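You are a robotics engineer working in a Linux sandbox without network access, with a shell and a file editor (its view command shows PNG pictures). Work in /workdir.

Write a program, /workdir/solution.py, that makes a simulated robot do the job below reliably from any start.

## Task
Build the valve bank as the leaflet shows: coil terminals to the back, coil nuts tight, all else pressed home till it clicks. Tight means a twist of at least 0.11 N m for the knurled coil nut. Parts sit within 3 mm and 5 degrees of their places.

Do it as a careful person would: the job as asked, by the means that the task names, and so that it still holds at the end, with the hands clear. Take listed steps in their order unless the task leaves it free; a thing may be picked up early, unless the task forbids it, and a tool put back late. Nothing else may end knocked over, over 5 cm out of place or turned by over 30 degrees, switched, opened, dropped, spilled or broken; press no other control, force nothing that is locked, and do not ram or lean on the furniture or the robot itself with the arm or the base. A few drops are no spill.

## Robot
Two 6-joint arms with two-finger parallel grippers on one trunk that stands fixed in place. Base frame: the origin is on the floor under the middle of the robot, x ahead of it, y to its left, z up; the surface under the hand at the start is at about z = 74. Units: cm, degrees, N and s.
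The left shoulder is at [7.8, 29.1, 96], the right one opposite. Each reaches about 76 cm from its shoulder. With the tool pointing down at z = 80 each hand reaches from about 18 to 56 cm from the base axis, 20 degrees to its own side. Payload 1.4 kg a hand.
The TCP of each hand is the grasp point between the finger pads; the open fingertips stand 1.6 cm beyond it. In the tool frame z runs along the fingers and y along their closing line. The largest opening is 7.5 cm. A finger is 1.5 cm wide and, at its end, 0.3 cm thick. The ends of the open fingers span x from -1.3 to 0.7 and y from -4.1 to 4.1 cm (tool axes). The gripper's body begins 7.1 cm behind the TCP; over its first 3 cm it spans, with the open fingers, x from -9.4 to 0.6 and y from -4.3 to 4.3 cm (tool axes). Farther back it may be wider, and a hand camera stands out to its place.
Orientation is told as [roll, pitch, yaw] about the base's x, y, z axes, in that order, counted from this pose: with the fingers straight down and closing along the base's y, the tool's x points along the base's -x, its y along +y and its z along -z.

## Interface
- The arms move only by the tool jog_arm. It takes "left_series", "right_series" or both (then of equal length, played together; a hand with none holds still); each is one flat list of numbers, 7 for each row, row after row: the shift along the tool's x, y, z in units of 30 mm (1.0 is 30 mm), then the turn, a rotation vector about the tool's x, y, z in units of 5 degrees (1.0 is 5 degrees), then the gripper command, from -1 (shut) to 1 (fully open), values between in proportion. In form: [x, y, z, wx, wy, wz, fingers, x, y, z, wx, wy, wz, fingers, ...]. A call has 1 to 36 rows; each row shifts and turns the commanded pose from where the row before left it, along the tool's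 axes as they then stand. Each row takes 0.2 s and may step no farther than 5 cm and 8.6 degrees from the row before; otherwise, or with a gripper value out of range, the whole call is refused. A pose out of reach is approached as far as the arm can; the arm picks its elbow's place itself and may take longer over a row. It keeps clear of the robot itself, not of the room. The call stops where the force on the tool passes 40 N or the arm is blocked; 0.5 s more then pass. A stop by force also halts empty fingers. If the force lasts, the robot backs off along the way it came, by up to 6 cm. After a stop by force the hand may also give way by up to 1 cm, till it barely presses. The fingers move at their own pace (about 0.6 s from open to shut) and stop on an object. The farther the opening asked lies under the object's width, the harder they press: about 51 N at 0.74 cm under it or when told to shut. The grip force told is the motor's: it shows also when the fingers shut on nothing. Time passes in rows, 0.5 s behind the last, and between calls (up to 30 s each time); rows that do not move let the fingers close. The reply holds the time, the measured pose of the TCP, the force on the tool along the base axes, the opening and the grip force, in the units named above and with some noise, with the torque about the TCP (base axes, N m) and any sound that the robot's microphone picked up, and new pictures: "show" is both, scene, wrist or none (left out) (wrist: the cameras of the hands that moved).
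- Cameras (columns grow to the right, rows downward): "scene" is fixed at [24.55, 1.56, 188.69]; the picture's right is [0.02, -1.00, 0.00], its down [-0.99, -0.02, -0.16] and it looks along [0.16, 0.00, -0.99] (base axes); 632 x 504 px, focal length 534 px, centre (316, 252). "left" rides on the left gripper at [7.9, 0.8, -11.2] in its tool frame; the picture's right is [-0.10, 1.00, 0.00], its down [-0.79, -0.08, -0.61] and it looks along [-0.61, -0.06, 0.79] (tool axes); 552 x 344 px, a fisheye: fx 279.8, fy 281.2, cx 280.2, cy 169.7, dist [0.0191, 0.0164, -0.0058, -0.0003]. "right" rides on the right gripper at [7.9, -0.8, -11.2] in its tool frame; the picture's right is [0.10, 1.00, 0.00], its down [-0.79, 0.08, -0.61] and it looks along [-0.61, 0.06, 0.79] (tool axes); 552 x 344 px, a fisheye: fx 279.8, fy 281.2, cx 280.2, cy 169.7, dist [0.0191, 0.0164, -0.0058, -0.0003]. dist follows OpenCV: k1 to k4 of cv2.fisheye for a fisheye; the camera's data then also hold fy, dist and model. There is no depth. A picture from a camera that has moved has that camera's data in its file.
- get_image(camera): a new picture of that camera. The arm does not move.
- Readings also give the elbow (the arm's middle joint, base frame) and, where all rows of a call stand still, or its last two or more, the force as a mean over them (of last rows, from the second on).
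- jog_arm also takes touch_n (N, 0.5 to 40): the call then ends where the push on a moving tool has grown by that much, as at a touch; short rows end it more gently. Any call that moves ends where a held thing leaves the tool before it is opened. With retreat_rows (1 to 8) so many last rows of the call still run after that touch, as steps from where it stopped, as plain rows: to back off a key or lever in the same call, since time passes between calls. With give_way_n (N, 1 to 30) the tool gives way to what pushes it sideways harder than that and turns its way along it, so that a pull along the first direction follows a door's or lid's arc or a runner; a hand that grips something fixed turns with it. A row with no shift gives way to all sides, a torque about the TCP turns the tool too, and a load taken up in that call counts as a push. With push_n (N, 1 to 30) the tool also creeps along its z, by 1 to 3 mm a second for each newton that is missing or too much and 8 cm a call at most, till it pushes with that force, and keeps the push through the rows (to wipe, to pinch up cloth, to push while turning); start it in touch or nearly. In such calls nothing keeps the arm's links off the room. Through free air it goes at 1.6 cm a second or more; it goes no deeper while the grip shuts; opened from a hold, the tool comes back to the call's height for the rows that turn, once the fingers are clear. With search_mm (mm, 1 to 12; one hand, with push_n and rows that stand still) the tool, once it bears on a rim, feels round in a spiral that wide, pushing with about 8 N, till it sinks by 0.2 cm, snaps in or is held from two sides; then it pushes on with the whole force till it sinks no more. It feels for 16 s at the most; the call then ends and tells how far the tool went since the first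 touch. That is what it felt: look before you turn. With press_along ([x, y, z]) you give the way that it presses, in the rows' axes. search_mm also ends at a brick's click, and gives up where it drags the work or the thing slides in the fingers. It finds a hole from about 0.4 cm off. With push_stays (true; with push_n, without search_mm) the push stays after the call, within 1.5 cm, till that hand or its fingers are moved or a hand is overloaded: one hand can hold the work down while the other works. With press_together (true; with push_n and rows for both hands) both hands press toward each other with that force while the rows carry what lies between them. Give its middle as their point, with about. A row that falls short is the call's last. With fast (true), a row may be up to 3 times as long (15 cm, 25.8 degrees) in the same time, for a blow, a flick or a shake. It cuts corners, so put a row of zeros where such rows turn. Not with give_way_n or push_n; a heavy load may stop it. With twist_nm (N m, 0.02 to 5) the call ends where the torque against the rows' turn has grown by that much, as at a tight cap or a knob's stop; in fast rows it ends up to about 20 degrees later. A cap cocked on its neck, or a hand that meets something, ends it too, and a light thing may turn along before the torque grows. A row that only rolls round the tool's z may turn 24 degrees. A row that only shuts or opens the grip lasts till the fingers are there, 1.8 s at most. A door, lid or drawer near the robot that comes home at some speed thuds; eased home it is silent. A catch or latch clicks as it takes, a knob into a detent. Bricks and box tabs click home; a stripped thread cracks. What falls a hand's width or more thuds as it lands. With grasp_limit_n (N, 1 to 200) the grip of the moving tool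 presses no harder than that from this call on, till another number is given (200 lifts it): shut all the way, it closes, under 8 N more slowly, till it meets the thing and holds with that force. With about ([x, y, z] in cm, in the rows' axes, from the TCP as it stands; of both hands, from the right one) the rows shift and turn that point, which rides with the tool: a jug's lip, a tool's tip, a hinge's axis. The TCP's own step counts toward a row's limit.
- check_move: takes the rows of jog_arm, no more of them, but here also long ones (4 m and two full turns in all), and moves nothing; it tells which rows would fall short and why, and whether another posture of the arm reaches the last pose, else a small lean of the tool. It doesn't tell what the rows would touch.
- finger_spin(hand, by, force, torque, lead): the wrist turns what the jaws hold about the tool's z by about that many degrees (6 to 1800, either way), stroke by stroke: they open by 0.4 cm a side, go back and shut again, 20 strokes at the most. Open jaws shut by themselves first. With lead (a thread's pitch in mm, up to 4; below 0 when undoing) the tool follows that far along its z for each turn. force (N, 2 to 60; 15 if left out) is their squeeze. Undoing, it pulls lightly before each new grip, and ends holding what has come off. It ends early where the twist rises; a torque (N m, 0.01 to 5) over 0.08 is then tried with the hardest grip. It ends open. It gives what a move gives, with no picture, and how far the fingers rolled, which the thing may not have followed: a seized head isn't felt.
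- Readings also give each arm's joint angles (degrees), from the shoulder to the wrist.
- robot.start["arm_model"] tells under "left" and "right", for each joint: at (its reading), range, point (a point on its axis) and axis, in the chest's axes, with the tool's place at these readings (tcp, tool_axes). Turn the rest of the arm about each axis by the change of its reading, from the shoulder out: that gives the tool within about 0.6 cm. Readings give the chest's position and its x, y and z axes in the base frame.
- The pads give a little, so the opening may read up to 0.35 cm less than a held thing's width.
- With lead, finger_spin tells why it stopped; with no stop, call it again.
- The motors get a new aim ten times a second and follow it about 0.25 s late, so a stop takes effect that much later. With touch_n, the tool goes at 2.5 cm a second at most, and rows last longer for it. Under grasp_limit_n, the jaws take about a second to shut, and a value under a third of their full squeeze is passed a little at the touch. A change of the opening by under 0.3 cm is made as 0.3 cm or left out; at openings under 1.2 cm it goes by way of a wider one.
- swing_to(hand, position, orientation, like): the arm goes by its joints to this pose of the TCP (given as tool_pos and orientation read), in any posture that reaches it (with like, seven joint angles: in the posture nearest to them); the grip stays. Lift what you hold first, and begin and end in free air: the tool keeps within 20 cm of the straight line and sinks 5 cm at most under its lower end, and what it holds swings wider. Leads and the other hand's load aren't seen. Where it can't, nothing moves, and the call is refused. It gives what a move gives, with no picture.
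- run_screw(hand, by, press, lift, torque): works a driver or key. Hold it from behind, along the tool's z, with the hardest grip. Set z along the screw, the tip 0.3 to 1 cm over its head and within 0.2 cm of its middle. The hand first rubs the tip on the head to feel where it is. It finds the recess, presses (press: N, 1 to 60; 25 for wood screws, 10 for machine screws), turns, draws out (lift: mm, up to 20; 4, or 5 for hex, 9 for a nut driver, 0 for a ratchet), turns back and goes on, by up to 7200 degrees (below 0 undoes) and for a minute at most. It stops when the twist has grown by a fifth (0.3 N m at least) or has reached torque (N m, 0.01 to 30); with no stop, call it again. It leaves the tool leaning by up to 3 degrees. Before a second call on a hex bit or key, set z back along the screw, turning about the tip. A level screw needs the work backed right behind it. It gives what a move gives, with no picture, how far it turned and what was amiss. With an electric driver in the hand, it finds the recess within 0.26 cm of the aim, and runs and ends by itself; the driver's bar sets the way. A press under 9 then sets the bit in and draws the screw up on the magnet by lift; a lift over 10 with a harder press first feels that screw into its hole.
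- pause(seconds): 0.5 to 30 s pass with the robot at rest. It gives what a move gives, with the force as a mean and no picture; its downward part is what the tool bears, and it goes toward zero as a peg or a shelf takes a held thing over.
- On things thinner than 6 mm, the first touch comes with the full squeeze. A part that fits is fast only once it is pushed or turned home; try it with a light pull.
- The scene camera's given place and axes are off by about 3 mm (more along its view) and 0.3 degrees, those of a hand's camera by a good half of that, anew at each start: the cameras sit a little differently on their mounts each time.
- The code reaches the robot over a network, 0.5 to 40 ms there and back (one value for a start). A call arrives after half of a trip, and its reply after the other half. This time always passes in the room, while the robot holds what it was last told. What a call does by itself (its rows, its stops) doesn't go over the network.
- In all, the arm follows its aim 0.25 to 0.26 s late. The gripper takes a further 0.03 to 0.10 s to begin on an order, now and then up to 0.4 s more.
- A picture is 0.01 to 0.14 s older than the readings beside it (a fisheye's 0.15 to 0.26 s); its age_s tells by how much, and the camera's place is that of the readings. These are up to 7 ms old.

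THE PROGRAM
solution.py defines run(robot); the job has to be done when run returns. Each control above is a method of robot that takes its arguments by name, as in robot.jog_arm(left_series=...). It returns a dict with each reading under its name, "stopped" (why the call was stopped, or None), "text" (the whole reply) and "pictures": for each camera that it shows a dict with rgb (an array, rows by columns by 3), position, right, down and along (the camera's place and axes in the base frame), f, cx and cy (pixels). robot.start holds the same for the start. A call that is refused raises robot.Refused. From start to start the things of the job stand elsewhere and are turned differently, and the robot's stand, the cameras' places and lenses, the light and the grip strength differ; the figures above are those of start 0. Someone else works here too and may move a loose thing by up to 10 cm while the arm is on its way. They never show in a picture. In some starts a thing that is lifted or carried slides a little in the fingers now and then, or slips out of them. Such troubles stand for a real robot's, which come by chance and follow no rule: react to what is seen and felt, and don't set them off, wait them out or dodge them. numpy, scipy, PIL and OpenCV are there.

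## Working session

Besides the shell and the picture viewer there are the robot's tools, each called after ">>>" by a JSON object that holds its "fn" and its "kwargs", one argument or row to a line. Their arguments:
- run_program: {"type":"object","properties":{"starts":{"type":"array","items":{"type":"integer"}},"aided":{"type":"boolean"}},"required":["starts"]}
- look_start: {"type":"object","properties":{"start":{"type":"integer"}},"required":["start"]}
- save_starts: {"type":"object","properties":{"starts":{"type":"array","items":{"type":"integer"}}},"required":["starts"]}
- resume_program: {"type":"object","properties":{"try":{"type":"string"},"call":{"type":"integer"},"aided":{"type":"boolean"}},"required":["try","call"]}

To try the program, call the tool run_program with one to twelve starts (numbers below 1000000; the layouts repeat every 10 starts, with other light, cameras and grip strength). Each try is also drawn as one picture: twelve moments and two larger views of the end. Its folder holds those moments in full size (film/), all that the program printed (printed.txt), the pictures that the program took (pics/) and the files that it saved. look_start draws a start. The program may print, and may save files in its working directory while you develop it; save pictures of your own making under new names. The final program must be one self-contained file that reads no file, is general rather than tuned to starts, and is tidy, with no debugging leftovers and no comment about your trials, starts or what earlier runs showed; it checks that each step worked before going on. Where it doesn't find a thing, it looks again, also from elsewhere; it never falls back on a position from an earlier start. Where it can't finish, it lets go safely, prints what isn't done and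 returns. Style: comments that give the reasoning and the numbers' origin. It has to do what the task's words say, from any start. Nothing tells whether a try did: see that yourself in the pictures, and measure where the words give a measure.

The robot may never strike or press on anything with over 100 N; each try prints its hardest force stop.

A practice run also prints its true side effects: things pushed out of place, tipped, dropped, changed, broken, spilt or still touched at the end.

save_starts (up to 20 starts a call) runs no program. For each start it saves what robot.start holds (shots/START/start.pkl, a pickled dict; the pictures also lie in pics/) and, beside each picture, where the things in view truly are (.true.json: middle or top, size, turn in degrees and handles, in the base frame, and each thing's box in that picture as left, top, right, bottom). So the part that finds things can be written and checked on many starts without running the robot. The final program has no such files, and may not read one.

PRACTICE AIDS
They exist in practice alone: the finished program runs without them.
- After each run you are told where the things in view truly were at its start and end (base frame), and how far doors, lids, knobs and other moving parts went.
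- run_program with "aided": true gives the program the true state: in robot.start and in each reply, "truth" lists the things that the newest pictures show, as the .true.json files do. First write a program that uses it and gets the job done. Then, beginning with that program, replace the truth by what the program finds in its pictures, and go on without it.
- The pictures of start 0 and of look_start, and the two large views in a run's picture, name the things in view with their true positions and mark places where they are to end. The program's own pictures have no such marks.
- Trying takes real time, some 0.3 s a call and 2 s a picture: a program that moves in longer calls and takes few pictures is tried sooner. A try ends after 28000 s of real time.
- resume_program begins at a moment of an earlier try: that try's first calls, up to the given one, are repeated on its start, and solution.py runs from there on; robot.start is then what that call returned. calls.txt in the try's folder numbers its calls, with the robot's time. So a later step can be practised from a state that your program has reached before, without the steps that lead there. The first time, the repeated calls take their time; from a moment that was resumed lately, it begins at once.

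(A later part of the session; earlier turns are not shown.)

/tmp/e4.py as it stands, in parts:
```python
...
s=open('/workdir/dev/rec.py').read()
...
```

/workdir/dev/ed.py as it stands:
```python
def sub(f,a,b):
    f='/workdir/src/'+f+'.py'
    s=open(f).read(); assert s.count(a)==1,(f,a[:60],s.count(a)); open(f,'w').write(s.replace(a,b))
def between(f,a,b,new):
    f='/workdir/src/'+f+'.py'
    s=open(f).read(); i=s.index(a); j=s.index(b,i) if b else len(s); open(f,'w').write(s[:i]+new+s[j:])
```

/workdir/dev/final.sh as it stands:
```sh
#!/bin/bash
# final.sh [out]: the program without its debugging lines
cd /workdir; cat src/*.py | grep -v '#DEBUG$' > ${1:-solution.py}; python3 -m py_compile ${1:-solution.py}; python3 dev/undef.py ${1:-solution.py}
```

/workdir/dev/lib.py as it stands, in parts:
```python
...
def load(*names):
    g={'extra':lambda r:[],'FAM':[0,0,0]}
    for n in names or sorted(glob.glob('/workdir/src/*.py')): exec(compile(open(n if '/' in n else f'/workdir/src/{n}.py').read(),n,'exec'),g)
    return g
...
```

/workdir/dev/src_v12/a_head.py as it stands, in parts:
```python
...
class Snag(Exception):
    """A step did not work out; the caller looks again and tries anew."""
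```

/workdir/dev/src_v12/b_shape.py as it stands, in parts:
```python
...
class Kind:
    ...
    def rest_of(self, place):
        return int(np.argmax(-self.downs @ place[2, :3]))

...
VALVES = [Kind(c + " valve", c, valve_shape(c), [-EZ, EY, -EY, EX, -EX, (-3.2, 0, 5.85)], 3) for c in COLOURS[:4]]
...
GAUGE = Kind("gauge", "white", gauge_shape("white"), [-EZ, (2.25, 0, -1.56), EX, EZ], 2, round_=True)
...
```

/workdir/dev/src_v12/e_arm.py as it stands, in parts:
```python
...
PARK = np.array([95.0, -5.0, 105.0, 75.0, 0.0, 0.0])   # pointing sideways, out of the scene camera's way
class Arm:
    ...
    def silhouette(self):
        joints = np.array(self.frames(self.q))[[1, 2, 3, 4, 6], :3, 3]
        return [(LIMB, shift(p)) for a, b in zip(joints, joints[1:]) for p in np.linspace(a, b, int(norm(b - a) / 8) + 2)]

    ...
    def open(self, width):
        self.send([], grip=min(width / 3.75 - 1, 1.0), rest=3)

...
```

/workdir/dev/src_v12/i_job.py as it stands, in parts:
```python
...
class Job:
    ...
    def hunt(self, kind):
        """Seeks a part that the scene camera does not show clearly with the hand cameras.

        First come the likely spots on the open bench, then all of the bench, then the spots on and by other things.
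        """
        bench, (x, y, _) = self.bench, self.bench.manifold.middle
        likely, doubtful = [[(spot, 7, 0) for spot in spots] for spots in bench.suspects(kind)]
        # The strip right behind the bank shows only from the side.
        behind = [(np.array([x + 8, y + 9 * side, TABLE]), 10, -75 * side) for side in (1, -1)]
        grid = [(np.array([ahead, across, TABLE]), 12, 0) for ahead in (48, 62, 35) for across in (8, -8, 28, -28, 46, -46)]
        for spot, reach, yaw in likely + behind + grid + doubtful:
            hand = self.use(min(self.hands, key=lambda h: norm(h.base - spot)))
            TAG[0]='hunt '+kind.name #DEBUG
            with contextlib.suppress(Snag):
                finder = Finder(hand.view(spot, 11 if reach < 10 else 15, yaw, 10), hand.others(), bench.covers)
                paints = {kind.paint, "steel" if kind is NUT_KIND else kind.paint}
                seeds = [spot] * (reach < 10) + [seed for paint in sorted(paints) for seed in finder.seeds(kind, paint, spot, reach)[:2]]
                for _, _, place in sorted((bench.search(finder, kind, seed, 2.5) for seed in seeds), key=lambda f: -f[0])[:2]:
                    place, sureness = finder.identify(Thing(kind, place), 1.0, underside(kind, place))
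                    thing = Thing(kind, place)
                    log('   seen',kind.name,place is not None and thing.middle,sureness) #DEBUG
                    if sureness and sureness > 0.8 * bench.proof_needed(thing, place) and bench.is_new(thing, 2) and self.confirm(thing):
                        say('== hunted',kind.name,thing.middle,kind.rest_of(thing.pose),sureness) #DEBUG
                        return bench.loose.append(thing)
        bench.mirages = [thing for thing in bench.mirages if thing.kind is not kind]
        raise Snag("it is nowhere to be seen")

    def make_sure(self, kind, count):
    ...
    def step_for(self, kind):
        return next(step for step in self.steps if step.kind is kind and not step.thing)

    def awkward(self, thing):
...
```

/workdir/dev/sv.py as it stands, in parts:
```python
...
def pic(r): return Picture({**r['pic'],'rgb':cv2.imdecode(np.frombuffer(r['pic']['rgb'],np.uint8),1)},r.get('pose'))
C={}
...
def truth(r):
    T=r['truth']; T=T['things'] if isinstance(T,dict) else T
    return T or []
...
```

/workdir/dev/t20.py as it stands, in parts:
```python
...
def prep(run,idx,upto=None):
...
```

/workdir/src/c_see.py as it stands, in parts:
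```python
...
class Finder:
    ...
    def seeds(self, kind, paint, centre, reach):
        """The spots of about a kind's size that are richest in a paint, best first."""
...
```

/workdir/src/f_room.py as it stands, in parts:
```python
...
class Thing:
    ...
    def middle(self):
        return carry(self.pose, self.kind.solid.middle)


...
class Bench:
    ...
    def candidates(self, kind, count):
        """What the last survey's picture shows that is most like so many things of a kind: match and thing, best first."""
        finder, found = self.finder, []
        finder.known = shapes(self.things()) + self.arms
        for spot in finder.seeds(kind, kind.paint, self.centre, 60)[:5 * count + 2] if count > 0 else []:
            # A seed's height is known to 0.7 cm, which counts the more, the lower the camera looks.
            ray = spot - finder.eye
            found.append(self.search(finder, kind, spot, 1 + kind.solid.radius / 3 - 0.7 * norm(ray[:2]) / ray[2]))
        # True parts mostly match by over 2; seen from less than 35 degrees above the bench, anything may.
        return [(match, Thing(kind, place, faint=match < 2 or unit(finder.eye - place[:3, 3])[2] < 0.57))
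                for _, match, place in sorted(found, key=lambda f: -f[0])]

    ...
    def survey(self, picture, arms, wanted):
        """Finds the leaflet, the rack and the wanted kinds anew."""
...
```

```bash
cd /workdir; PYTHONPATH=dev python3 - <<'E'
from ed import *
sub('f_room','''        for spot in finder.seeds(kind, kind.paint, self.centre, 60)[:5 * count + 2] if count > 0 else []:
''','''        # A gauge that lies on its rim shows only its black case.
        paints = [kind.paint] + ["black"] * (kind is GAUGE) if count > 0 else []
        for spot in [spot for paint in paints for spot in finder.seeds(kind, paint, self.centre, 60)[:5 * count + 2]]:
''')
E
cd dev; cat > t23.py <<'E'
from t20 import *
for run,i,j in (('040_start103',28,29),('040_start106',25,26),('040_start106',37,38),('040_start105',0,1),('039_start2007',244,243),('039_start2007',348,347)):
    R=pickle.load(open(glob.glob('/workdir/runs/'+run+'*')[0]+'/rec.pkl','rb'))
    J,h,P=prep(run,j); B=J.bench; OUT.clear(); arms=[]
    for a in J.hands: a.q=PARK*[a.outward,1,1,1,1,1]; arms+=a.silhouette()
    t0=time.time(); B.survey(pic(R[i]),arms,[s.kind for s in J.steps if not s.thing]); print(run,i,round(time.time()-t0),[o[1:] for o in OUT if 'found' in o[0] and o[1] in('gauge','coil')],[(x['centre'],x['tilt']) for x in truth(R[i]) if 'gauge' in x['name']])
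    B.loose=[t for t in B.loose if t.kind in VALVES]
    print('    ',[(round(m,2),t.middle[:2].round(1).tolist(),GAUGE.rest_of(t.pose)) for m,t in B.candidates(GAUGE,1)[:5]])
    C.clear()
E
timeout 550 python3 t23.py
```

```text
040_start103 28 13 [('gauge', array([30.3, -6.7, 75.9]), 'clear', 2), ('coil', array([40.9,  8.8, 75.3]), 'clear', 0), ('coil', array([61.5, 26.9, 75.3]), 'clear', 0), ('coil', array([43.9, 34.8, 75.3]), 'clear', 0), ('coil', array([77.7, 34.9, 76. ]), 'faint', 4)] [([30.4, -6.6, 76.0], 90)]
     [(np.float64(2.17), [30.3, -6.7], 2), (np.float64(1.35), [42.6, 8.8], 2), (np.float64(0.94), [34.3, 3.8], 3), (np.float64(0.94), [34.3, 3.7], 3), (np.float64(0.45), [60.7, 28.0], 2)]
040_start106 25 14 [('gauge', array([ 50.7, -39.9,  75.9]), 'clear', 2), ('coil', array([65.6, 23. , 75.3]), 'clear', 0), ('coil', array([32.6, -9. , 75.3]), 'clear', 0), ('coil', array([ 35.9, -18.7,  75.3]), 'clear', 0), ('coil', array([26.4, 12.3, 75.3]), 'faint', 0)] [([50.9, -40.4, 76.0], 90)]
     [(np.float64(2.13), [50.7, -39.9], 2), (np.float64(1.13), [35.4, 14.9], 3), (np.float64(1.21), [37.0, 13.9], 2), (np.float64(0.58), [64.7, 21.6], 2), (np.float64(0.33), [43.0, -43.2], 1)]
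040_start106 37 14 [('gauge', array([ 50.7, -39.9,  75.9]), 'clear', 2), ('coil', array([65.6, 23. , 75.3]), 'clear', 0), ('coil', array([32.6, -9. , 75.3]), 'clear', 0), ('coil', array([ 35.9, -18.7,  75.3]), 'clear', 0), ('coil', array([26.1, 12.6, 75.3]), 'faint', 0)] [([50.9, -40.4, 76.0], 90)]
     [(np.float64(2.11), [50.7, -39.9], 2), (np.float64(1.11), [35.4, 14.9], 3), (np.float64(1.17), [36.7, 14.2], 2), (np.float64(0.57), [64.7, 21.6], 2), (np.float64(0.32), [43.0, -43.2], 1)]Traceback (most recent call last):
  File "/workdir/dev/t23.py", line 4, in <module>
    J,h,P=prep(run,j); B=J.bench; OUT.clear(); arms=[]
          ~~~~^^^^^^^
  File "/workdir/dev/t20.py", line 8, in prep
    if d not in C: C[d]=setup(run,idx)
                        ~~~~~^^^^^^^^^
  File "/workdir/dev/d1.py", line 8, in setup
    h.errors=[r for r in R[:idx+1] if r['side']==h.side][-1]['errors']; h.errors[24:]=0
             ~~~~~~~~~~~~~~~~~~~~~~~~~~~~~~~~~~~~~~~~~~~^^^^
IndexError: list index out of range
```

```bash
cd /workdir/dev; (timeout 500 python3 s11.py 039_ > /tmp/s11.txt 2>&1 &) ; cd ..; cat src/e_arm.py
```

```text
# ---------------------------------------------------------------- the arms
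# Link lengths, from robot.start["arm_model"]: the shoulder is 2 cm off the first joint's axis,
# then come the upper arm, the cranked forearm, the wrist link and the TCP, 4.41 cm off the roll axis.
SHOULDER, UPPER, FORE, WRIST = 2.0, 26.4, np.array([24.5, 6.0]), 7.4
TCP = pose([[0, 0, 1], [0, 1, 0], [-1, 0, 0]], [16.63, 0, -4.41])
DOWN = pose(np.diag([-1.0, 1.0, -1.0]))             # the tool pose that reads [0, 0, 0]
JOINTS = [0, 1, 3, 4, 5, 6]                         # the third of the seven readings is a dummy
# Degrees by which each joint stops short of its aim (friction), and its droop, as the readings show them.
STICK = np.array([0.25, 1.35, 0.95, 0.75, 0.78, 0.82])
DROOP = np.array([0.0, 0.25, 0.2, 0.0, 0.0, 0.0])
# Share of that lag by which a link trails its own motor, as the hand camera shows it; of any more lag, FLEX.
GIVE, FLEX = np.array([0.50, 0.06, 0.05, 0.18, 0.25, 0.52]), 0.08
# A pulse of one row starts to move a wrist joint at this many degrees, and moves it by this share of the rest.
PULSE_START, PULSE_GAIN = np.array([1.6, 1.25, 1.15]), np.array([0.68, 0.45, 0.45])
SPRING = np.array([80.0, 80, 80, 11, 10, 7])              # N m per radian that the aim leads, from the force readings
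PARK = np.array([95.0, -5.0, 105.0, 75.0, 0.0, 0.0])   # pointing sideways, out of the scene camera's way


class Arm:
    """One arm: kinematics, moves that allow for friction, and a running estimate of its true pose.

    Joint angles are kept with the signs of the right arm and with the wrist's 90 degrees taken off.
    """

    def __init__(self, robot, side):
        self.robot, self.side = robot, side
        model, chest = robot.start["arm_model"][side], np.array(robot.start["chest position"])
        mirror = np.sign(model["axis"][0][2])
        self.signs = np.array([mirror, 1, 1, 1, -mirror, mirror])
        self.zero = np.array([0, 0, 0, 0, 90.0, 0])
        self.limits = np.sort((np.array(model["range"])[JOINTS].T - self.zero) * self.signs, axis=0)
        self.base = chest + [model["point"][0][0], model["point"][0][1], model["point"][1][2]]
        self.outward = np.sign(self.base[1])
        self.grip, self.q, self.heard, self.halted = 1.0, None, "", ""
        self.clicks, self.pop = 0, None                         # push fits heard to go in, less those that came out, and where
        self.fits = [] #DEBUG
        self.edges = np.array([-STICK, STICK]) - DROOP          # how far the aim must lead to move a joint either way
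        self.pulses = np.array([PULSE_START, PULSE_START])
        # Unknowns of the true pose and their spread: 6 joint offsets, sag of three joints, GIVE's error,
        # the shoulder's place, the camera's mount, and a remainder that holds only near the last look.
        self.spread = np.r_[1.0, 1.0, 1.5, 2.0, 1.5, 3.0, [0.08, 0.15, 0.5], [0.15, 0.04, 0.04, 0.1, 0.15, 0.15],
                            [0.6] * 3, [0.15] * 3, [0.2] * 3, [0.12] * 3, [0.25] * 3]
        self.errors, self.doubt = np.zeros(len(self.spread)), np.diag(self.spread ** 2)
        self.note(robot.start)
        self.aim = self.q.copy()
        self.aim_pose = self.read.copy()
        self.mount = inverse(self.read) @ Picture(robot.start["pictures"][side]).pose

    def frames(self, q):
        """Poses of the six joints and of the TCP."""
        q = np.asarray(q, float)
        out = [shift(self.base) @ spin(EZ, q[..., 0])]
        for link, axis, angle in (((SHOULDER, 0, 0), EY, q[..., 1]), ((0, 0, UPPER), EY, q[..., 2] - 90),
                                  ((FORE[0], 0, FORE[1]), EY, q[..., 3]), ((WRIST, 0, 0), EZ, q[..., 4]),
                                  ((0, 0, 0), EX, q[..., 5])):
            out.append(out[-1] @ pose(turn(np.multiply.outer(angle, axis)), link))
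        return out + [out[-1] @ TCP]

    def forward(self, q):
        return self.frames(q)[-1]

    def silhouette(self):
        joints = np.array(self.frames(self.q))[[1, 2, 3, 4, 6], :3, 3]
        return [(LIMB, shift(p)) for a, b in zip(joints, joints[1:]) for p in np.linspace(a, b, int(norm(b - a) / 8) + 2)]

    def jacobian(self, q):
        """cm and degrees at the TCP for each degree of each joint."""
        frames = np.array(self.frames(q))
        axes = frames[np.arange(6), :3, [2, 1, 1, 1, 2, 0]]
        return np.vstack([np.radians(np.cross(axes, frames[6, :3, 3] - frames[:6, :3, 3])).T, axes.T])

    def solve(self, tool):
        """Joint angles (elbow up) for TCP poses; NaN where the arm is too short."""
        hand = tool @ inverse(TCP)
        wrist = hand[..., :3, 3] - self.base
        q1 = np.degrees(np.arctan2(wrist[..., 1], wrist[..., 0]))
        r = turn(np.multiply.outer(-q1, EZ)) @ hand[..., :3, :3]
        pitch = np.arctan2(-r[..., 2, 0], r[..., 0, 0])
        q5 = np.degrees(np.arcsin(np.clip(r[..., 1, 0], -1, 1)))
        q6 = np.degrees(np.arctan2(-r[..., 1, 2], r[..., 1, 1]))
        out = norm(wrist[..., :2]) - SHOULDER - WRIST * np.cos(pitch)
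        up = wrist[..., 2] + WRIST * np.sin(pitch)
        fore, crank = norm(FORE), np.arctan2(FORE[0], FORE[1])
        cosine = (out ** 2 + up ** 2 - UPPER ** 2 - fore ** 2) / (2 * UPPER * fore)
        bend = np.arccos(np.where(np.abs(cosine) < 1, cosine, np.nan))
        q2 = np.degrees(np.arctan2(out, up) - np.arctan2(fore * np.sin(bend), UPPER + fore * np.cos(bend)))
        q3 = np.degrees(bend - crank) + 90
        return np.stack([q1, q2, q3, np.degrees(pitch) - q2 - q3 + 90, q5, q6], axis=-1)

    def room(self, q):
        """Degrees left to the nearest joint limit; the elbow's is where it is nearly straight."""
        low = np.maximum(self.limits[0], [-125, -30, 20, -88, -70, -118])
        high = np.minimum(self.limits[1], [125, 118, 150, 88, 70, 118])
        return np.nan_to_num(np.minimum(q - low, high - q), nan=-99).min(axis=-1)

    # -- the true pose

    def bias(self, q, errors):
        """What the links' angles have beyond the readings; the sag grows with each joint's lever."""
        reach = np.radians(np.cumsum(q[..., 1:4], axis=-1))
        lever = np.stack([9 * np.sin(reach[..., 0]) + 5 * np.sin(reach[..., 1]), 5 * np.sin(reach[..., 1]),
                          np.sin(reach[..., 2])], axis=-1)
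        out = np.broadcast_to(errors[:6], q.shape).copy()
        out[..., 1:4] += (errors[6:9] + [0.06, 0.1, 0.5]) * lever
        return out

    def true_pose(self, q, lag=0.0, errors=None):
        e = self.errors if errors is None else errors
        play = np.clip(lag, -1.4 * STICK, 1.4 * STICK)
        tool = self.forward(q + self.bias(q, e) + (GIVE + e[9:15]) * play + FLEX * (lag - play))
        return pose(turn(e[27:30]) @ tool[..., :3, :3], tool[..., :3, 3] + e[15:18] + e[24:27])

    def expect(self, picture, spot):
        """Allows for the bench's frame being as far off as the scene camera's 0.3 cm and 0.3 degrees make it at a spot."""
        way = picture.pose[:3, 3] - spot
        self.doubt[15:17, 15:17] = np.eye(2) * (np.hypot(0.3, np.radians(0.3) * norm(way)) / unit(way)[2]) ** 2

    def lens(self, errors=None):
        """The camera in the tool's frame."""
        return moved(self.mount, (self.errors if errors is None else errors)[18:24])

    @property
    def tool(self):
        return self.true_pose(self.q, self.q - self.aim)

    def joints_for(self, tool):
        """The readings at which the tool truly has this pose."""
        e = self.errors
        links = self.solve(pose(turn(-e[27:30]) @ tool[..., :3, :3], tool[..., :3, 3] - e[15:18] - e[24:27]))
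        return links - self.bias(links - self.bias(links, e), e)

    def observe(self, picture, things, others, centre, slack, guess=(0, 0, 0), carried=False, least=0.35):
        """Fits things in a picture, and shares what is amiss between the arm's unknowns and their own slack.

        This is a Kalman update. It gives the fit, whose motion then leads to the things' true poses, or None.
        """
        tool = self.tool

        def seen(e):
            now = self.true_pose(self.q, self.q - self.aim, e)
            motion = picture.pose @ inverse(now @ self.lens(e)) @ (now @ inverse(tool) if carried else np.eye(4))
            return gap(shift(centre), motion @ shift(centre))

        picture.pose = tool @ self.lens()
        slope = np.array([seen(self.errors + 1e-3 * d) for d in np.eye(len(self.errors))]).T / 1e-3
        doubt = slope @ self.doubt @ slope.T + slack
        reach = np.clip(2.5 * np.sqrt(np.trace(doubt[:3, :3])) * picture.focal[0] / norm(centre - picture.pose[:3, 3]), 5, 44)
        size = max(solid.radius for solid, _ in things)
        fit, ray = None, unit(centre - picture.pose[:3, 3])
        # Distance shows only as size, so a poor fit is tried again from nearer and from farther.
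        for depth in (0, -0.9, 0.9):
            if fit is None or fit.share < 0.55:
                again = Fit(picture, things, others, centre, doubt, 7 if np.any(guess) else reach, np.clip(size, 2, 5), guess + depth * ray)
                fit = again if fit is None or again.share > fit.share + 0.08 else fit
        log('      obs',len(things),round(size,1),'reach',round(reach),'share',round(fit.share,2),fit.count,getattr(fit,'step',None)); self.fits.append(fit) #DEBUG
        if fit.share < least or fit.count < 20:
            return None
        gain = self.doubt @ slope.T @ np.linalg.inv(doubt)
        self.errors = self.errors + gain @ fit.step
        self.doubt = self.doubt - gain @ (doubt - np.linalg.inv(np.linalg.inv(doubt) + fit.weight)) @ gain.T
        before, picture.pose = picture.pose, self.tool @ self.lens()
        fit.motion = picture.pose @ inverse(before) @ fit.motion
        return fit

    def note(self, reply):
        """Takes in a reply's readings."""
        self.reply, side = reply, self.side
        self.width = reply[side + "_grip_width"]
        sounds = " ".join(line for line in reply["text"].splitlines() if line.startswith("heard"))
        self.heard += sounds
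        self.clicks += sounds.count("snap") + sounds.count("click") - sounds.count("pop")
        self.pop = reply[side + "_tool_pos"] if "pop" in sounds else self.pop
        if extra(reply) and self.q is not None: log('   !!',extra(reply)) #DEBUG
        rotation = Rotation.from_euler("xyz", reply[side + "_orientation"], degrees=True).as_matrix()
        self.read = pose(rotation, reply[side + "_tool_pos"]) @ DOWN
        q = (np.array(reply[side + "_joint angles"])[JOINTS] - self.zero) * self.signs
        # The joints are told to 0.1 degree only; the pose, told to 0.1 mm, refines them.
        slope, trust = self.jacobian(q), np.diag([9.0, 9, 9, 1, 1, 1])
        q = q + np.linalg.solve(slope.T @ trust @ slope + np.eye(6), slope.T @ trust @ gap(self.forward(q), self.read))
        if self.q is not None:
            # The remainder fades over some 20 degrees of joint travel.
            keep = np.ones(len(self.errors))
            keep[24:] = np.exp(-norm(q - self.q) / 20)
            self.errors = self.errors * keep
            self.doubt = self.doubt * np.outer(keep, keep) + np.diag(self.spread ** 2 * (1 - keep ** 2))
        self.q = q

    # -- moving

    def send(self, aims, grip=None, rest=0, **options):
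        """Plays joint aims as rows, then rest rows that stand still."""
        self.grip = self.grip if grip is None else grip
        rows, poses = [], [self.aim_pose]
        for tool in list(self.forward(np.array(aims))) if len(aims) else []:
            step = inverse(poses[-1]) @ tool
            rows.append(np.r_[step[:3, 3] / 3, turn_of(step) / 5, self.grip])
            poses.append(tool)
        rows += [np.r_[np.zeros(6), self.grip]] * rest
        poses += poses[-1:] * rest
        for first in range(0, len(rows), 36):
            series = [round(float(v), 5) for row in rows[first:first + 36] for v in row]
            self.note(self.robot.jog_arm(**{self.side + "_series": series}, **options))
            text = self.reply["text"]
            self.halted = self.reply["stopped"] or ("short" if "commanded pose is now" in text or "out of reach" in text else "")
            if self.halted or "push_n" in options:
                return self.reset_aim()
            self.aim_pose = poses[min(first + 36, len(rows))]
            self.aim = self.solve(self.aim_pose)

    def reset_aim(self):
        """Sets the commanded pose anew, by a swing to where the tool already is.

        A stop or a push leaves that pose unknown, and over some hundred rows it drifts by millimetres.
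        """
        aim = self.forward(self.slack())
        angles = Rotation.from_matrix((aim @ DOWN)[:3, :3]).as_euler("xyz", degrees=True)
        try:
            self.note(self.robot.swing_to(hand=self.side, position=aim[:3, 3].tolist(), orientation=angles.tolist(),
                                          like=self.reply[self.side + "_joint angles"]))
        except self.robot.Refused:
            log('   REFUSED swing') #DEBUG
            aim = self.read if self.halted else self.aim_pose
        self.aim_pose, self.aim = aim, self.solve(aim)

    def follow(self, path, speed=4.0, push=0.0, **options):
        """Runs through joint postures, leading each joint by its friction. speed is in cm a row, push in N downward."""
        aims, q, lead = [], self.q, np.clip(self.aim - self.q, *self.edges)
        for goal in path:
            probe = self.forward(np.linspace(q, goal, 7))
            length = 6 * max(norm(np.diff(probe[:, :3, 3], axis=0)).max() / speed,
                             norm(turn_of(inverse(probe[:-1]) @ probe[1:])).max() / min(2 * speed, 7.0))
            count = max(1, int(np.ceil(length)))
            # A joint that hardly has to move is left as it is.
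            lead = np.where(np.abs(goal - q) > 0.1, self.lead(goal - q), lead)
            aims += list(np.linspace(q, goal, count + 1)[1:] + lead + self.springs(goal, -push * EZ, np.zeros(3)))
            q, way = goal, goal - q
        self.send(self.paced(aims), **options)
        if not self.halted and not push:
            # The lag scatters from move to move, so the rule follows it only slowly.
            self.edges += 0.12 * (self.aim - self.q - self.edges) * np.array([way < -0.3, way > 0.3])
            self.edges = np.clip(self.edges, *np.array([[-2 * STICK, 0.3 * STICK], [-0.3 * STICK, 2 * STICK]]) - DROOP)

    def lead(self, way):
        return np.where(way > 0, self.edges[1], self.edges[0])

    def paced(self, aims):
        """The aims within the joints' ranges and split into steps that a row may take."""
        out = [self.aim]
        for aim in np.clip(aims, np.maximum(self.limits[0] + 0.5, [-180, -90, 16, -90, -90, -180]), self.limits[1] - 0.5):
            step = gap(*self.forward(np.array([out[-1], aim])))
            count = int(max(norm(step[:3]) / 4.7, norm(step[3:]) / 8.1)) + 1
            out += list(np.linspace(out[-1], aim, count + 1)[1:])
        return out[1:]

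    def line(self, goal, step=1.0):
        """Joint postures along the straight line to a true TCP pose."""
        start = self.true_pose(self.q)
        way = gap(start, goal)
        count = int(max(norm(way[:3]) / step, norm(way[3:]) / (8 * step))) + 1
        path = self.joints_for(np.array([moved(start, way * k / count) for k in range(1, count + 1)]))
        if self.room(path).min() < -3:
            raise Snag("out of reach")
        return path

    def slope_at(self, point, q=None):
        """As jacobian, for a point that rides with the tool."""
        q = self.q if q is None else q
        slope = self.jacobian(q)
        slope[:3] += np.radians(np.cross(slope[3:].T, self.true_pose(q)[:3, :3] @ point)).T
        return slope

    def springs(self, q, force, point):
        """The lag at which the motors push a point that rides with the tool with a force (N along the base's axes)."""
        return np.degrees(force @ np.degrees(self.slope_at(point, q)[:3]) / 100 / SPRING) if force.any() else np.zeros(6)

    def slack(self):
        """The aim midway between the friction's edges, at which the aim's own scatter stirs no joint."""
        return self.q + self.edges.mean(axis=0)

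    def over(self, goal, point, height):
        """The pose from which the shoulder alone swings a point of the tool down by height cm to the goal."""
        q = self.joints_for(goal)
        if self.room(q) < -3:
            raise Snag("out of reach")
        return self.true_pose(q + np.eye(6)[1] * height / self.slope_at(point, q)[2, 1])

    def raised(self, tool, height):
        """The pose straight above, as the shoulder and the wrist's pitch reach it while the elbow stays as it is."""
        q = self.joints_for(tool)
        if self.room(q) < -3:
            raise Snag("out of reach")
        for _ in range(4):
            q[[1, 3]] += np.linalg.lstsq(self.jacobian(q)[:3, [1, 3]], height / 4 * EZ, rcond=None)[0]
        return self.true_pose(q)

    def poise(self, goal, point, height, level, within, twist):
        """Stops height cm (give or take level) above a goal, where the shoulder alone swings a point onto its place.

        The big joints stick and jump by millimetres, so the last of the miss is taken out with pulses of the wrist.
        twist is the turn about the vertical, in degrees, that does no harm. Tells whether the hand had to move.
        """
        over = self.over(goal, point, max(height, 0.5))
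        trust, runs = np.diag(np.array([within, within, np.inf, 2.0, 2.0, twist]) ** -2.0), 0
        boost = 0.0
        for k in range(12):
            slope = self.slope_at(point)
            miss = gap(self.true_pose(self.q) @ shift(point), goal @ shift(point))
            high, arc = -miss[2] - height, slope[:, 1] / slope[2, 1]
            miss, wrist = miss - arc * miss[2], slope[:, 3:] - np.outer(arc, slope[2, 3:])
            log('      poise',high+height,miss,self.aim-self.q) #DEBUG
            aside = norm(miss[:2]) > within * (1 + k // 4 / 3) or abs(miss[5]) > twist
            if runs < 3 and (abs(high) > 2.5 or norm(miss[:2]) > 0.8 or norm(miss[3:5]) > 3 + runs):
                runs += 1
                self.follow(self.line(over), 1.0, rest=3)
            elif high < -level or high > level and not aside:
                # Short swings tend to fall short by 1 to 3 mm.
                boost = np.clip(boost * (boost * high > 0) + 0.1 * np.sign(high), -0.5, 0.5)
                self.lower(high + boost, point)
                self.relax()
            elif aside:
                self.pulse(np.linalg.solve(wrist.T @ trust @ wrist + 0.3 * np.eye(3), wrist.T @ trust @ miss))
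            else:
                break
            if self.halted:
                raise Snag("the arm was stopped")
        return k > 0

    def pulse(self, step):
        """Moves the wrist joints a little by a brief kick of their aims, and learns how hard a kick each needs."""
        step = np.clip(step, -1.3, 1.3) * (np.abs(step) > 0.06)
        way, before = ((step > 0).astype(int), np.arange(3)), self.q
        kick = np.sign(step) * self.pulses[way] + step / PULSE_GAIN
        self.send(self.paced([self.slack() + np.r_[0, 0, 0, kick], self.slack() + np.r_[0, 0, 0, step]]))
        short = np.sign(step) * (step - (self.q - before)[3:])
        self.pulses[way] = np.clip(self.pulses[way] + 0.55 * short, 0.7, 3.2)
        log('      pulse',step,self.q-before,self.pulses.ravel()) #DEBUG

    def lower(self, depth, point):
        """Swings down by the shoulder alone; what the tool meets stops it softly, at about 3 N for each cm too many."""
        step = depth / -self.slope_at(point)[2, 1]
        aims = np.tile(self.slack(), (int(abs(depth) / 0.6) + 2, 1))
        aims[:, 1] = self.q[1] + self.lead(step)[1] + np.linspace(0, step, len(aims))
        b=self.q #DEBUG
        self.send(self.paced(aims), rest=1)
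        log('      lower',depth,step,self.q-b,self.edges[:,1]) #DEBUG

    def relax(self):
        """Takes all push off, so that nothing jumps when the hand lets go; a loaded arm springs back in stages."""
        for _ in range(3):
            before = self.q
            self.send(self.paced([self.slack()]))
            if np.abs(self.q - before).max() < 0.3:
                break

    def pressing(self, force, point):
        """The aim that pushes a point that rides with the tool down with so many N."""
        lag = self.springs(self.q, -force * EZ, point)
        return self.q + lag + np.where(np.abs(lag) > 0.2, self.lead(lag), 0)

    def press(self, point, forces):
        """Pushes down harder step by step, till something clicks home or the arm can give no more."""
        for force in forces:
            if self.clicked() or self.width < 0.3 and self.thing:
                break
            aim = self.pressing(force, point)
            self.send(self.paced([aim]), rest=1)
            log('      press',force,carry(self.tool,point),self.reply[self.side+'_ft_force'],self.width,self.heard,self.halted) #DEBUG
            # A stem binds if the push is a little aslant; swaying it round by 3 N finds the straight one.
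            if force >= 20 and not self.clicked() and not self.halted:
                self.send(self.paced(np.vstack([aim + self.springs(self.q, 3 * spin(EZ, ROUND[::2])[:, :3, 0], point), aim])), rest=1)
                log('      press',force+100,carry(self.tool,point),self.reply[self.side+'_ft_force'],self.width,self.heard,self.halted) #DEBUG
            if self.halted:
                break

    def clicked(self):
        return "snap" in self.heard or "click" in self.heard

    def open(self, width):
        self.send([], grip=min(width / 3.75 - 1, 1.0), rest=3)

    def shut(self, force=200):
        self.send([], grip=-1.0, rest=3, grasp_limit_n=force)

    def look(self):
        """A picture at rest, with the best estimate of the camera's pose."""
        self.reset_aim()
        self.send([], rest=1, show="wrist")
        pictures = self.reply["pictures"] or self.robot.get_image(camera=self.side)["pictures"]
        # Even at rest, the play in the joints lets the remainder drift a little from look to look.
        self.doubt[24:, 24:] += np.diag((0.15 * self.spread[24:]) ** 2)
        picture = Picture(pictures[self.side], self.tool @ self.lens())
        self.fits=[]; REC.append(dict(tag=TAG[0],t=self.reply['time'],side=self.side,held=getattr(self,'held',None),pic=small(pictures[self.side]),pose=picture.pose,tool=self.tool,q=self.q,aim=self.aim,width=self.width,truth=self.reply.get('truth'),fits=self.fits,errors=self.errors)); log('    look',len(REC)-1,TAG[0],self.reply['time']) #DEBUG
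        return picture
```

```bash
cd /workdir; cat src/g_plan.py
```

```text
# ---------------------------------------------------------------- grips
# Spots on a finger's inner face (tool x, z) that may meet a part, and a price for lying near the edge.
PADS = [(0.2, 1.25, 2.5), (-0.1, 1.1, 1.2), (-0.37, 1.14, 1.5), (-0.35, 0.9, 1.2), (-0.15, 0.6, 0.4), (-0.5, 0.1, 0.0)]
ROUND = np.arange(0.0, 360, 15)


class Grips:
    """The ways to hold a kind of part, as poses of the tool in the part's frame.

    Each family is a closing axis, a width, the points to grip, a price, and whether the part can be fitted so held.
    """

    def __init__(self, *families):
        rows = []
        for axis, width, points, price, fits in families:
            across = unit(np.cross(axis, EZ if abs(axis[2]) < 0.5 else EY))
            for sign, point, (x, z, edge) in itertools.product((1, -1), points, PADS):
                frame = pose(np.column_stack([across, sign * axis, np.cross(across, sign * axis)]), point)
                rows += [(tool, point, width, price + edge, fits) for tool in frame @ spin(EY, np.arange(0.0, 360, 10)) @ shift(-x, 0, -z)]
        self.tools, self.points, self.widths, self.prices, self.fits = map(np.array, zip(*rows))


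def stem_grips(width, heights, length):
    return Grips((EY, width, [(0, 0, z) for z in heights], 0, True), (EZ, length, [(0, 0, length / 2)], 7, False))


VALVE_GRIPS = Grips((EY, 2.2, [(-0.2, 0, 1.8)], 0, True), (EY, 2.2, [(-2.4, 0, 2.0), (2.4, 0, 2.0)], 5, False),
                    (EZ, BODY, [(-1.3, 0, 1.4)], 0, False), (EZ, BODY, [(-2.7, y, 1.4) for y in both(0.3)], 4, False),
                    (EX, 0.78, [(TUBE, 0, 4.3), (TUBE, 0, 5.0)], 1, False),
                    *[(axis, 0.78, [(TUBE, 0, 4.6)], 5, False) for axis in unit(np.array([(1, 1, 0), (1, -1, 0)]))])
GRIPS = {PLATE: Grips((EY, 2.2, [(0, 0, 1.1)], 0, True), (EY, 2.2, [(-2.4, 0, 1.1), (2.4, 0, 1.1)], 5, False),
                      (EZ, 1.78, [(x, 0, 0.9) for x in (-2.4, 0, 2.4)], 2, False)),
         COIL_KIND: Grips((EY, 2.14, [(0, 0, 1.6)], 0, True), (EZ, 2.52, [(0, 0, 1.3)], 2, False)),
         NUT_KIND: Grips((EY, 2.05, [(0, 0, 0.65), (0, 0, 0.85)], 0, True), (EZ, NUT, [(0, 0, 0.6)], 2, False)),
         STOPPER: stem_grips(1.27, [2.05], 2.8), SILENCER: stem_grips(1.78, [3.1], 5.04),
         NIPPLE: stem_grips(1.74, [2.45], 5.02), GAUGE: Grips((EY, 3.9, [(0, 0, 3.25)], 0, True)),
         **dict.fromkeys(VALVES, VALVE_GRIPS)}


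def hand_points():
    """Points round the fingers' rims (x, z, thickness), and on the gripper's body, its motor and the camera."""
    corners = np.array([(0.63, -5.1, 2.3), (0.63, -1.1, 0.67), (0.58, 1.6, 0.3), (-0.8, 1.6, 0.3),
                        (-2.52, -1.1, 0.67), (-4.87, -5.1, 2.3)])
    rim = np.vstack([np.linspace(a, b, int(norm(b - a) / 0.65) + 1, endpoint=False) for a, b in zip(corners, corners[1:])])

    def block(*spans):
        grid = np.stack(np.meshgrid(*[np.linspace(a, b, int((b - a) / 2.3) + 2) for a, b in spans]), axis=-1).reshape(-1, 3)
        return grid[np.isclose(grid[:, :, None], spans).any(axis=(1, 2))]

    camera = carry(shift(7.9, 0, -11.2) @ spin(EY, -37.7), block(both(1.15), both(2.4), (-2.4, 0.7)))
    return rim, np.vstack([block((-9.4, 0.8), both(4.6), (-10, -7.0)), block((-6, 0.6), both(4.3), (-7.0, -5.1)),
                           block((-8.6, -0.2), both(4.2), (-21, -12)), block((2, 6.5), both(1.5), (-13, -11)), camera])


FINGER_RIM, HAND_BODY = hand_points()
SHUT_BODY = HAND_BODY * np.where((HAND_BODY[:, 2:] > -7) * EY, 2.4 / 4.3, 1)     # with the fingers' roots drawn in
WRIST_MOTOR = carry(spin(EZ, ROUND[::3]), [(3.0, 0, 9.0)])[:, 0]      # its end, in the fifth joint's frame


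def finger_points(tools, widths, gaps, swept=True):
    """Points of both fingers, opened by a gap a side; if swept, also where they pass as they shut."""
    x, z, thick = FINGER_RIM.T
    gaps = np.broadcast_to(gaps, widths.shape)[:, None]
    inner = 0 * thick + (0.1 if swept else gaps) + 0 * gaps
    y = widths[:, None] / 2 + np.hstack([inner, (inner + gaps + thick) / 2, gaps + thick])
    y = np.hstack([y, -y])
    return carry(tools, np.stack([np.tile(x, 6) + 0 * y, y, np.tile(z, 6) + 0 * y], axis=-1))


def lowest_tip(tools):
    """Height of the fingers' lowest corner, for level closing lines."""
    return carry(tools, [(0.58, 0, 1.6), (-0.8, 0, 1.6)])[..., 2].min(axis=-1)


def headroom(heights, points):
    return (points[..., 2] - heights[cells(points)]).min(axis=-1)


class Space:
    """Prices for tool poses among some things; the hand comes and goes vertically, so a height map serves.

    lift is how far above each pose the arm has to reach as well.
    """

    def __init__(self, things, support, lift=0.0):
        heights, self.lift = height_map(things), shift(0, 0, lift)
        # What is no higher than the part's support may be touched; the rest needs a margin from above too.
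        self.near = [(widened(heights + 0.6 * m * (heights > support + 0.1), m), price) for m, price in ((0.2, 0), (0.4, 3), (0.8, 1))]
        self.far = [(widened(heights, m) + 0.8 * m, price) for m, price in ((0.8, 0), (1.4, 3), (2.4, 0.7))]

    def price(self, arm, tools, widths, gaps):
        q = arm.joints_for(np.array([tools, self.lift @ tools]))
        room, elbow = arm.room(q).min(axis=0), q[..., 2].min(axis=0)
        # Best are a slight lean toward the camera, which then sees the part well, and joints far from their ends.
        lean = np.degrees(np.arcsin(np.clip(-tools[:, 2, 0], -1, 1)))
        out = np.maximum(1 - room / 15, 0) ** 2 * 4 + ((lean - 10) / 30) ** 2
        # A nearly straight elbow magnifies the friction in the force reading, and under 40 degrees leaves less than 1 cm.
        out = np.where((room > 1) & (elbow > 28), out + np.maximum(60 - elbow, 0) ** 2 / 220 + 0.7 * np.maximum(40 - elbow, 0), np.inf)
        live = np.flatnonzero(out < np.inf)
        for some in [live[batch] for batch in batches(len(live), 400)]:
            body = np.hstack([carry(tools[some], HAND_BODY if widths.any() else SHUT_BODY), carry(arm.frames(q[0, some])[4], WRIST_MOTOR)])
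            for maps, points in ((self.near, finger_points(tools[some], widths[some], gaps[some])), (self.far, body)):
                where = cells(points)
                for heights, price in maps:
                    out[some] += np.where((points[..., 2] < heights[where]).any(axis=1), price or np.inf, 0)
        return out


def underside(kind, place):
    return carry(place, kind.solid.points)[:, 2].min()


@functools.lru_cache(None)
def usable(kind, up):
    """The grips that come from above, close about level and miss the part, when this way of its frame is up.

    Each comes with a price, which is high if the fingers pass within 0.8 cm over the part.
    """
    grips, up, out = GRIPS[kind], unit(np.array(up, float)), []
    slant = np.abs(grips.tools[:, :3, 1] @ up)
    for g in np.flatnonzero((grips.tools[:, :3, 2] @ up < -0.3) & (slant < (0.3 if kind.round else 0.1))):
        points = np.vstack([finger_points(grips.tools[[g]], grips.widths[[g]], 0.25, False)[0], carry(grips.tools[g], HAND_BODY)])
        points = points[norm(np.cross(points - kind.solid.middle, up)) < kind.solid.radius]
        air = kind.solid.cast(points + 30 * up, np.tile(-up, (len(points), 1)))[0].min() - 30 if len(points) else np.inf
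        if air > 0.3:
            out.append((g, 8 * (air < 0.8)))
    return np.array(out, int).reshape(-1, 2)


class Options:
    """Every way for either arm to hold a part at any of some poses, with its price.

    skews lean the hand a little more, and tilt and turn it off the part's faces; the shutting fingers then right the part.
    """

    def __init__(self, arms, space, kind, places, gaps=(0.7,), skews=((0, 0, 0),)):
        grips, low = GRIPS[kind], underside(kind, places[0])
        rows = [(*np.zeros((3, 0), int), *np.zeros((2, 0)), np.zeros((0, 4, 4)), np.zeros(0, bool))]
        ways = [usable(kind, tuple(place[2, :3].round(2))) for place in places]
        pairs = np.column_stack([np.repeat(np.arange(len(places)), [len(way) for way in ways]), np.vstack(ways)])
        for batch, (lean, tilt, yaw) in itertools.product(batches(len(pairs), 4000), skews):
            k, g, tight = pairs[batch].T
            square, centre = places[k] @ grips.tools[g], carry(places[k], grips.points[g, None])[:, 0]
            about = pose(turn(tilt * unit(np.cross(square[:, :3, 1], EZ)) + yaw * EZ) @ turn(-lean * square[:, :3, 1]), centre)
            tools = about @ shift(-centre) @ square
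            some = np.flatnonzero(lowest_tip(tools) > low - 0.02)
            for (a, arm), gap_ in itertools.product(enumerate(arms), gaps):
                wide = np.full(len(some), gap_ + 0.02 * (abs(tilt) + abs(yaw)))
                price = space.price(arm, tools[some], grips.widths[g[some]], wide)
                price += 3 * (gap_ < 0.5) + 0.25 * (abs(tilt) + abs(yaw)) + 8 * np.abs(square[some, 2, 1]) + tight[some]
                good = price < np.inf
                i = some[good]
                rows.append((np.full(len(i), a), k[i], g[i], wide[good], price[good], tools[i], np.full(len(i), bool(tilt or yaw))))
        self.arm, self.place, self.grip, self.gap, self.price, self.tool, self.skewed = map(np.concatenate, zip(*rows))
        self.places, self.space, self.size = places, space, (len(arms), len(grips.tools))

    def widest(self, arm, option, width):
        """The gap a side that leaves most room for error at no more risk; on its way down the hand drifts by up to 0.6 cm."""
        gaps = np.array([1.4, 1.05, self.gap[option]])
        return gaps[self.space.price(arm, self.tool[[option] * 3], np.full(3, width), gaps).argmin()]

    def by_grip(self, extra=0.0):
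        """The lowest price for each arm and grip."""
        out = np.full(self.size, np.inf)
        np.minimum.at(out, (self.arm, self.grip), self.price + extra)
        return out

    def best(self, arm, grip, extra=0.0):
        return np.argmin(np.where((self.arm == arm) & (self.grip == grip), self.price + extra, np.inf))


def alike(kind, place):
    """The poses that a round part cannot be told apart in."""
    return place @ spin(EZ, ROUND if kind.round else ROUND[:1])


def swept(prices, count):
    """The worst price met from each of the ROUND places on through so many more, clockwise."""
    return np.max([np.roll(prices, k, axis=-1) for k in range(count + 1)], axis=0)


def pick_options(arms, others, thing, skewed=False):
    skews = list(itertools.product((0, 2.5, 5), (0, 13, -13), (0, 18, -18))) if skewed else [(0, 0, 0)]
    space = Space(others, underside(thing.kind, thing.pose))
    return Options(arms, space, thing.kind, alike(thing.kind, thing.pose), (0.7, 0.35), skews)


def pick_price(arms, others, thing, skewed=False):
    picks = pick_options(arms, others, thing, skewed)
    return (picks.price + GRIPS[thing.kind].prices[picks.grip]).min(initial=np.inf)


class Plan:
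    """The cheapest chain of grips from the bench to a part's seat, setting it down on the way where need be."""

    STEP = 14.0         # the price of one more setting down and picking up

    def __init__(self, bench, arms, thing, step):
        self.bench, self.arms, self.thing = bench, arms, thing
        self.others, self.grips = bench.things(thing), GRIPS[thing.kind]
        seats = alike(thing.kind, step.start)
        ends = Options(arms, Space(self.others, step.support, step.lift), thing.kind, seats, (0.6, 0.35))
        table = np.full(ends.size + (len(seats),), np.inf)
        # Fingertips that reach nearly down to the seat would take the push off the part.
        low = 8 * np.maximum(step.support + 0.5 - lowest_tip(ends.tool), 0)
        np.minimum.at(table, (ends.arm, ends.grip, ends.place), ends.price + low)
        self.finish = swept(table, step.run).min(axis=-1) + np.where(self.grips.fits, 0, np.inf)
        self.rests, self.stops, self.onward, self.put = [], None, None, np.full(self.finish.shape, np.inf)

    def add_stops(self):
        """Prices setting the part down, at any free spot, yaw and way up, by what it then takes to finish."""
        kind, now = self.thing.kind, self.thing.pose
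        rest = kind.rest_of(now)
        self.put[:] = np.inf
        self.rests = rests = sorted({0, rest}) if rest < kind.usual else range(len(kind.rests))
        places, states, risks = [], [], []
        for spot, k in itertools.product(self.bench.free_spots(self.thing, 10 if len(rests) < 3 else 5), rests):
            same = kind.round and abs(kind.rests[k][2, 2]) > 0.99
            states += list(len(places) + np.arange(len(ROUND)) * (not same))
            places += list(shift(spot) @ spin(EZ, ROUND) @ kind.rests[k])
            risks += [0.04 * norm(spot - now[:3, 3]) + 8 * (k >= kind.usual)] * len(ROUND)
        stops = self.stops = Options(self.arms, Space(self.others, TABLE), kind, np.array(places))
        state, risk = np.array(states)[stops.place], np.array(risks)[stops.place]
        for _ in range(4):
            value = np.full(len(places), np.inf)
            rest_of_way = np.minimum(self.finish, self.put)[stops.arm, stops.grip]
            np.minimum.at(value, state, stops.price + self.grips.prices[stops.grip] + rest_of_way)
            self.onward = value[state] + risk + self.STEP
            self.put = stops.by_grip(self.onward)

    def choose(self, favour, aside, limit):
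        """How to pick the part up where it lies now: the options, the best one's index, and whether it goes home.

        With aside it is to be set down in any case. Gives None where no hand can take it for the limit's price.
        """
        for stage in range(aside, 3):
            if stage == 1 and self.thing.kind.rest_of(self.thing.pose) not in self.rests:
                self.add_stops()
            if stage != 1 or aside:
                picks = pick_options(self.arms, self.others, self.thing, skewed=stage == 2)
            if not len(picks.price):
                continue
            home = np.where(picks.skewed | aside, np.inf, self.finish[picks.arm, picks.grip])
            total = picks.price + self.grips.prices[picks.grip] + np.minimum(home, self.put[picks.arm, picks.grip])
            total[picks.price > limit] = np.inf
            best = np.argmin(total + favour(picks))
            if total[best] < self.STEP + 2 if stage == 0 else picks.price[best] < 9 and total[best] < np.inf:
                break
        if not len(picks.price) or total[best] == np.inf:
            return None
        self.total=total[best] #DEBUG
        return picks, best, home[best] <= self.put[picks.arm[best], picks.grip[best]]
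```

```bash
cd /workdir; PYTHONPATH=dev python3 - <<'E'
from ed import *
sub('i_job','''        return next(step for step in self.steps if step.kind is kind and not step.thing)
''','''        """The first step of a kind that still lacks its part."""
        return min((step for step in self.steps if step.kind is kind), key=lambda step: bool(step.thing))
''')
sub('i_job','''        raise Snag("it is nowhere to be seen")
''','''        self.step_for(kind).tries += 2          # a search of the whole bench is not worth repeating often
        raise Snag("it is nowhere to be seen")
''')
E
sleep 100; cat /tmp/s11.txt | cut -c1-260
```

```text
039_start2000 off [0.2 0.7] leaf [-0.   0.5] rack [array([ 0.3, -0.1])] miss [] phantom [] faint 2 12
039_start2001 off [-0.3  0.4] leaf [-0.   0.5] rack [array([ 0.1, -0. ])] miss [] phantom [] faint 0 13
039_start2002 off [0.4 0.8] leaf [0.4 1. ] rack [array([0.1, 0. ])] miss [] phantom [] faint 6 17
039_start2003 off [ 0.3 -0.4] leaf [-0.  -0.4] rack [array([ 0.1, -0.2])] miss [] phantom [] faint 2 14
039_start2004 off [0.1 0.5] leaf [-0.  0.] rack [array([-0.2,  0.2])] miss [] phantom [] faint 1 13
039_start2005 off [-1.3  0.5] leaf [-0.1  0. ] rack [array([ 0., -0.])] miss [] phantom [] faint 0 13
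039_start2006 off [-0.4 -0.3] leaf [0.4 0. ] rack [array([ 0. , -0.2])] miss [] phantom [] faint 2 15
039_start2007 off [0.  0.4] leaf [-0.   0.5] rack [array([0.1, 0.1])] miss [] phantom [] faint 1 15
039_start2008 off [-0.1 -0.1] leaf [-0.   0.4] rack [array([ 0. , -0.1])] miss [] phantom [] faint 5 17
```

```bash
cd /workdir; cat /tmp/s11.txt | tail -2 | cut -c1-200; cp -r src dev/src_v13; dev/final.sh; grep -n "DEBUG\|log(\|say(\|TAG\|REC\|pickle\|open(" solution.py | grep -v "self.open\|def open"; wc solution.py; awk 'length>140' solution.py | wc -l; python3 -c "import solution"; cp solution.py dev/final_v13.py
```

```text
039_start2008 off [-0.1 -0.1] leaf [-0.   0.4] rack [array([ 0. , -0.1])] miss [] phantom [] faint 5 17
039_start2009 off [-0.8 -0.1] leaf [-0.   0.5] rack [array([ 0.1, -0. ])] miss [] phantom [] faint 2 13
undefined set()
unknown self attrs {'STEP'}
unused set()
91:COLOUR = np.log(np.array([p[:3] for p in PAINTS.values()], np.float32) + 25)
421:        logs = np.log(picture.smooth(1.5) + 25)
506:        light, hue = tone(np.log(seen * self.gain + 25))
521:        odds = np.clip(np.log(likely / (0.9 * behind + 0.1 * likely[1:].mean(axis=0))), -3, 4)
  2460  18243 141979 solution.py
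4
```

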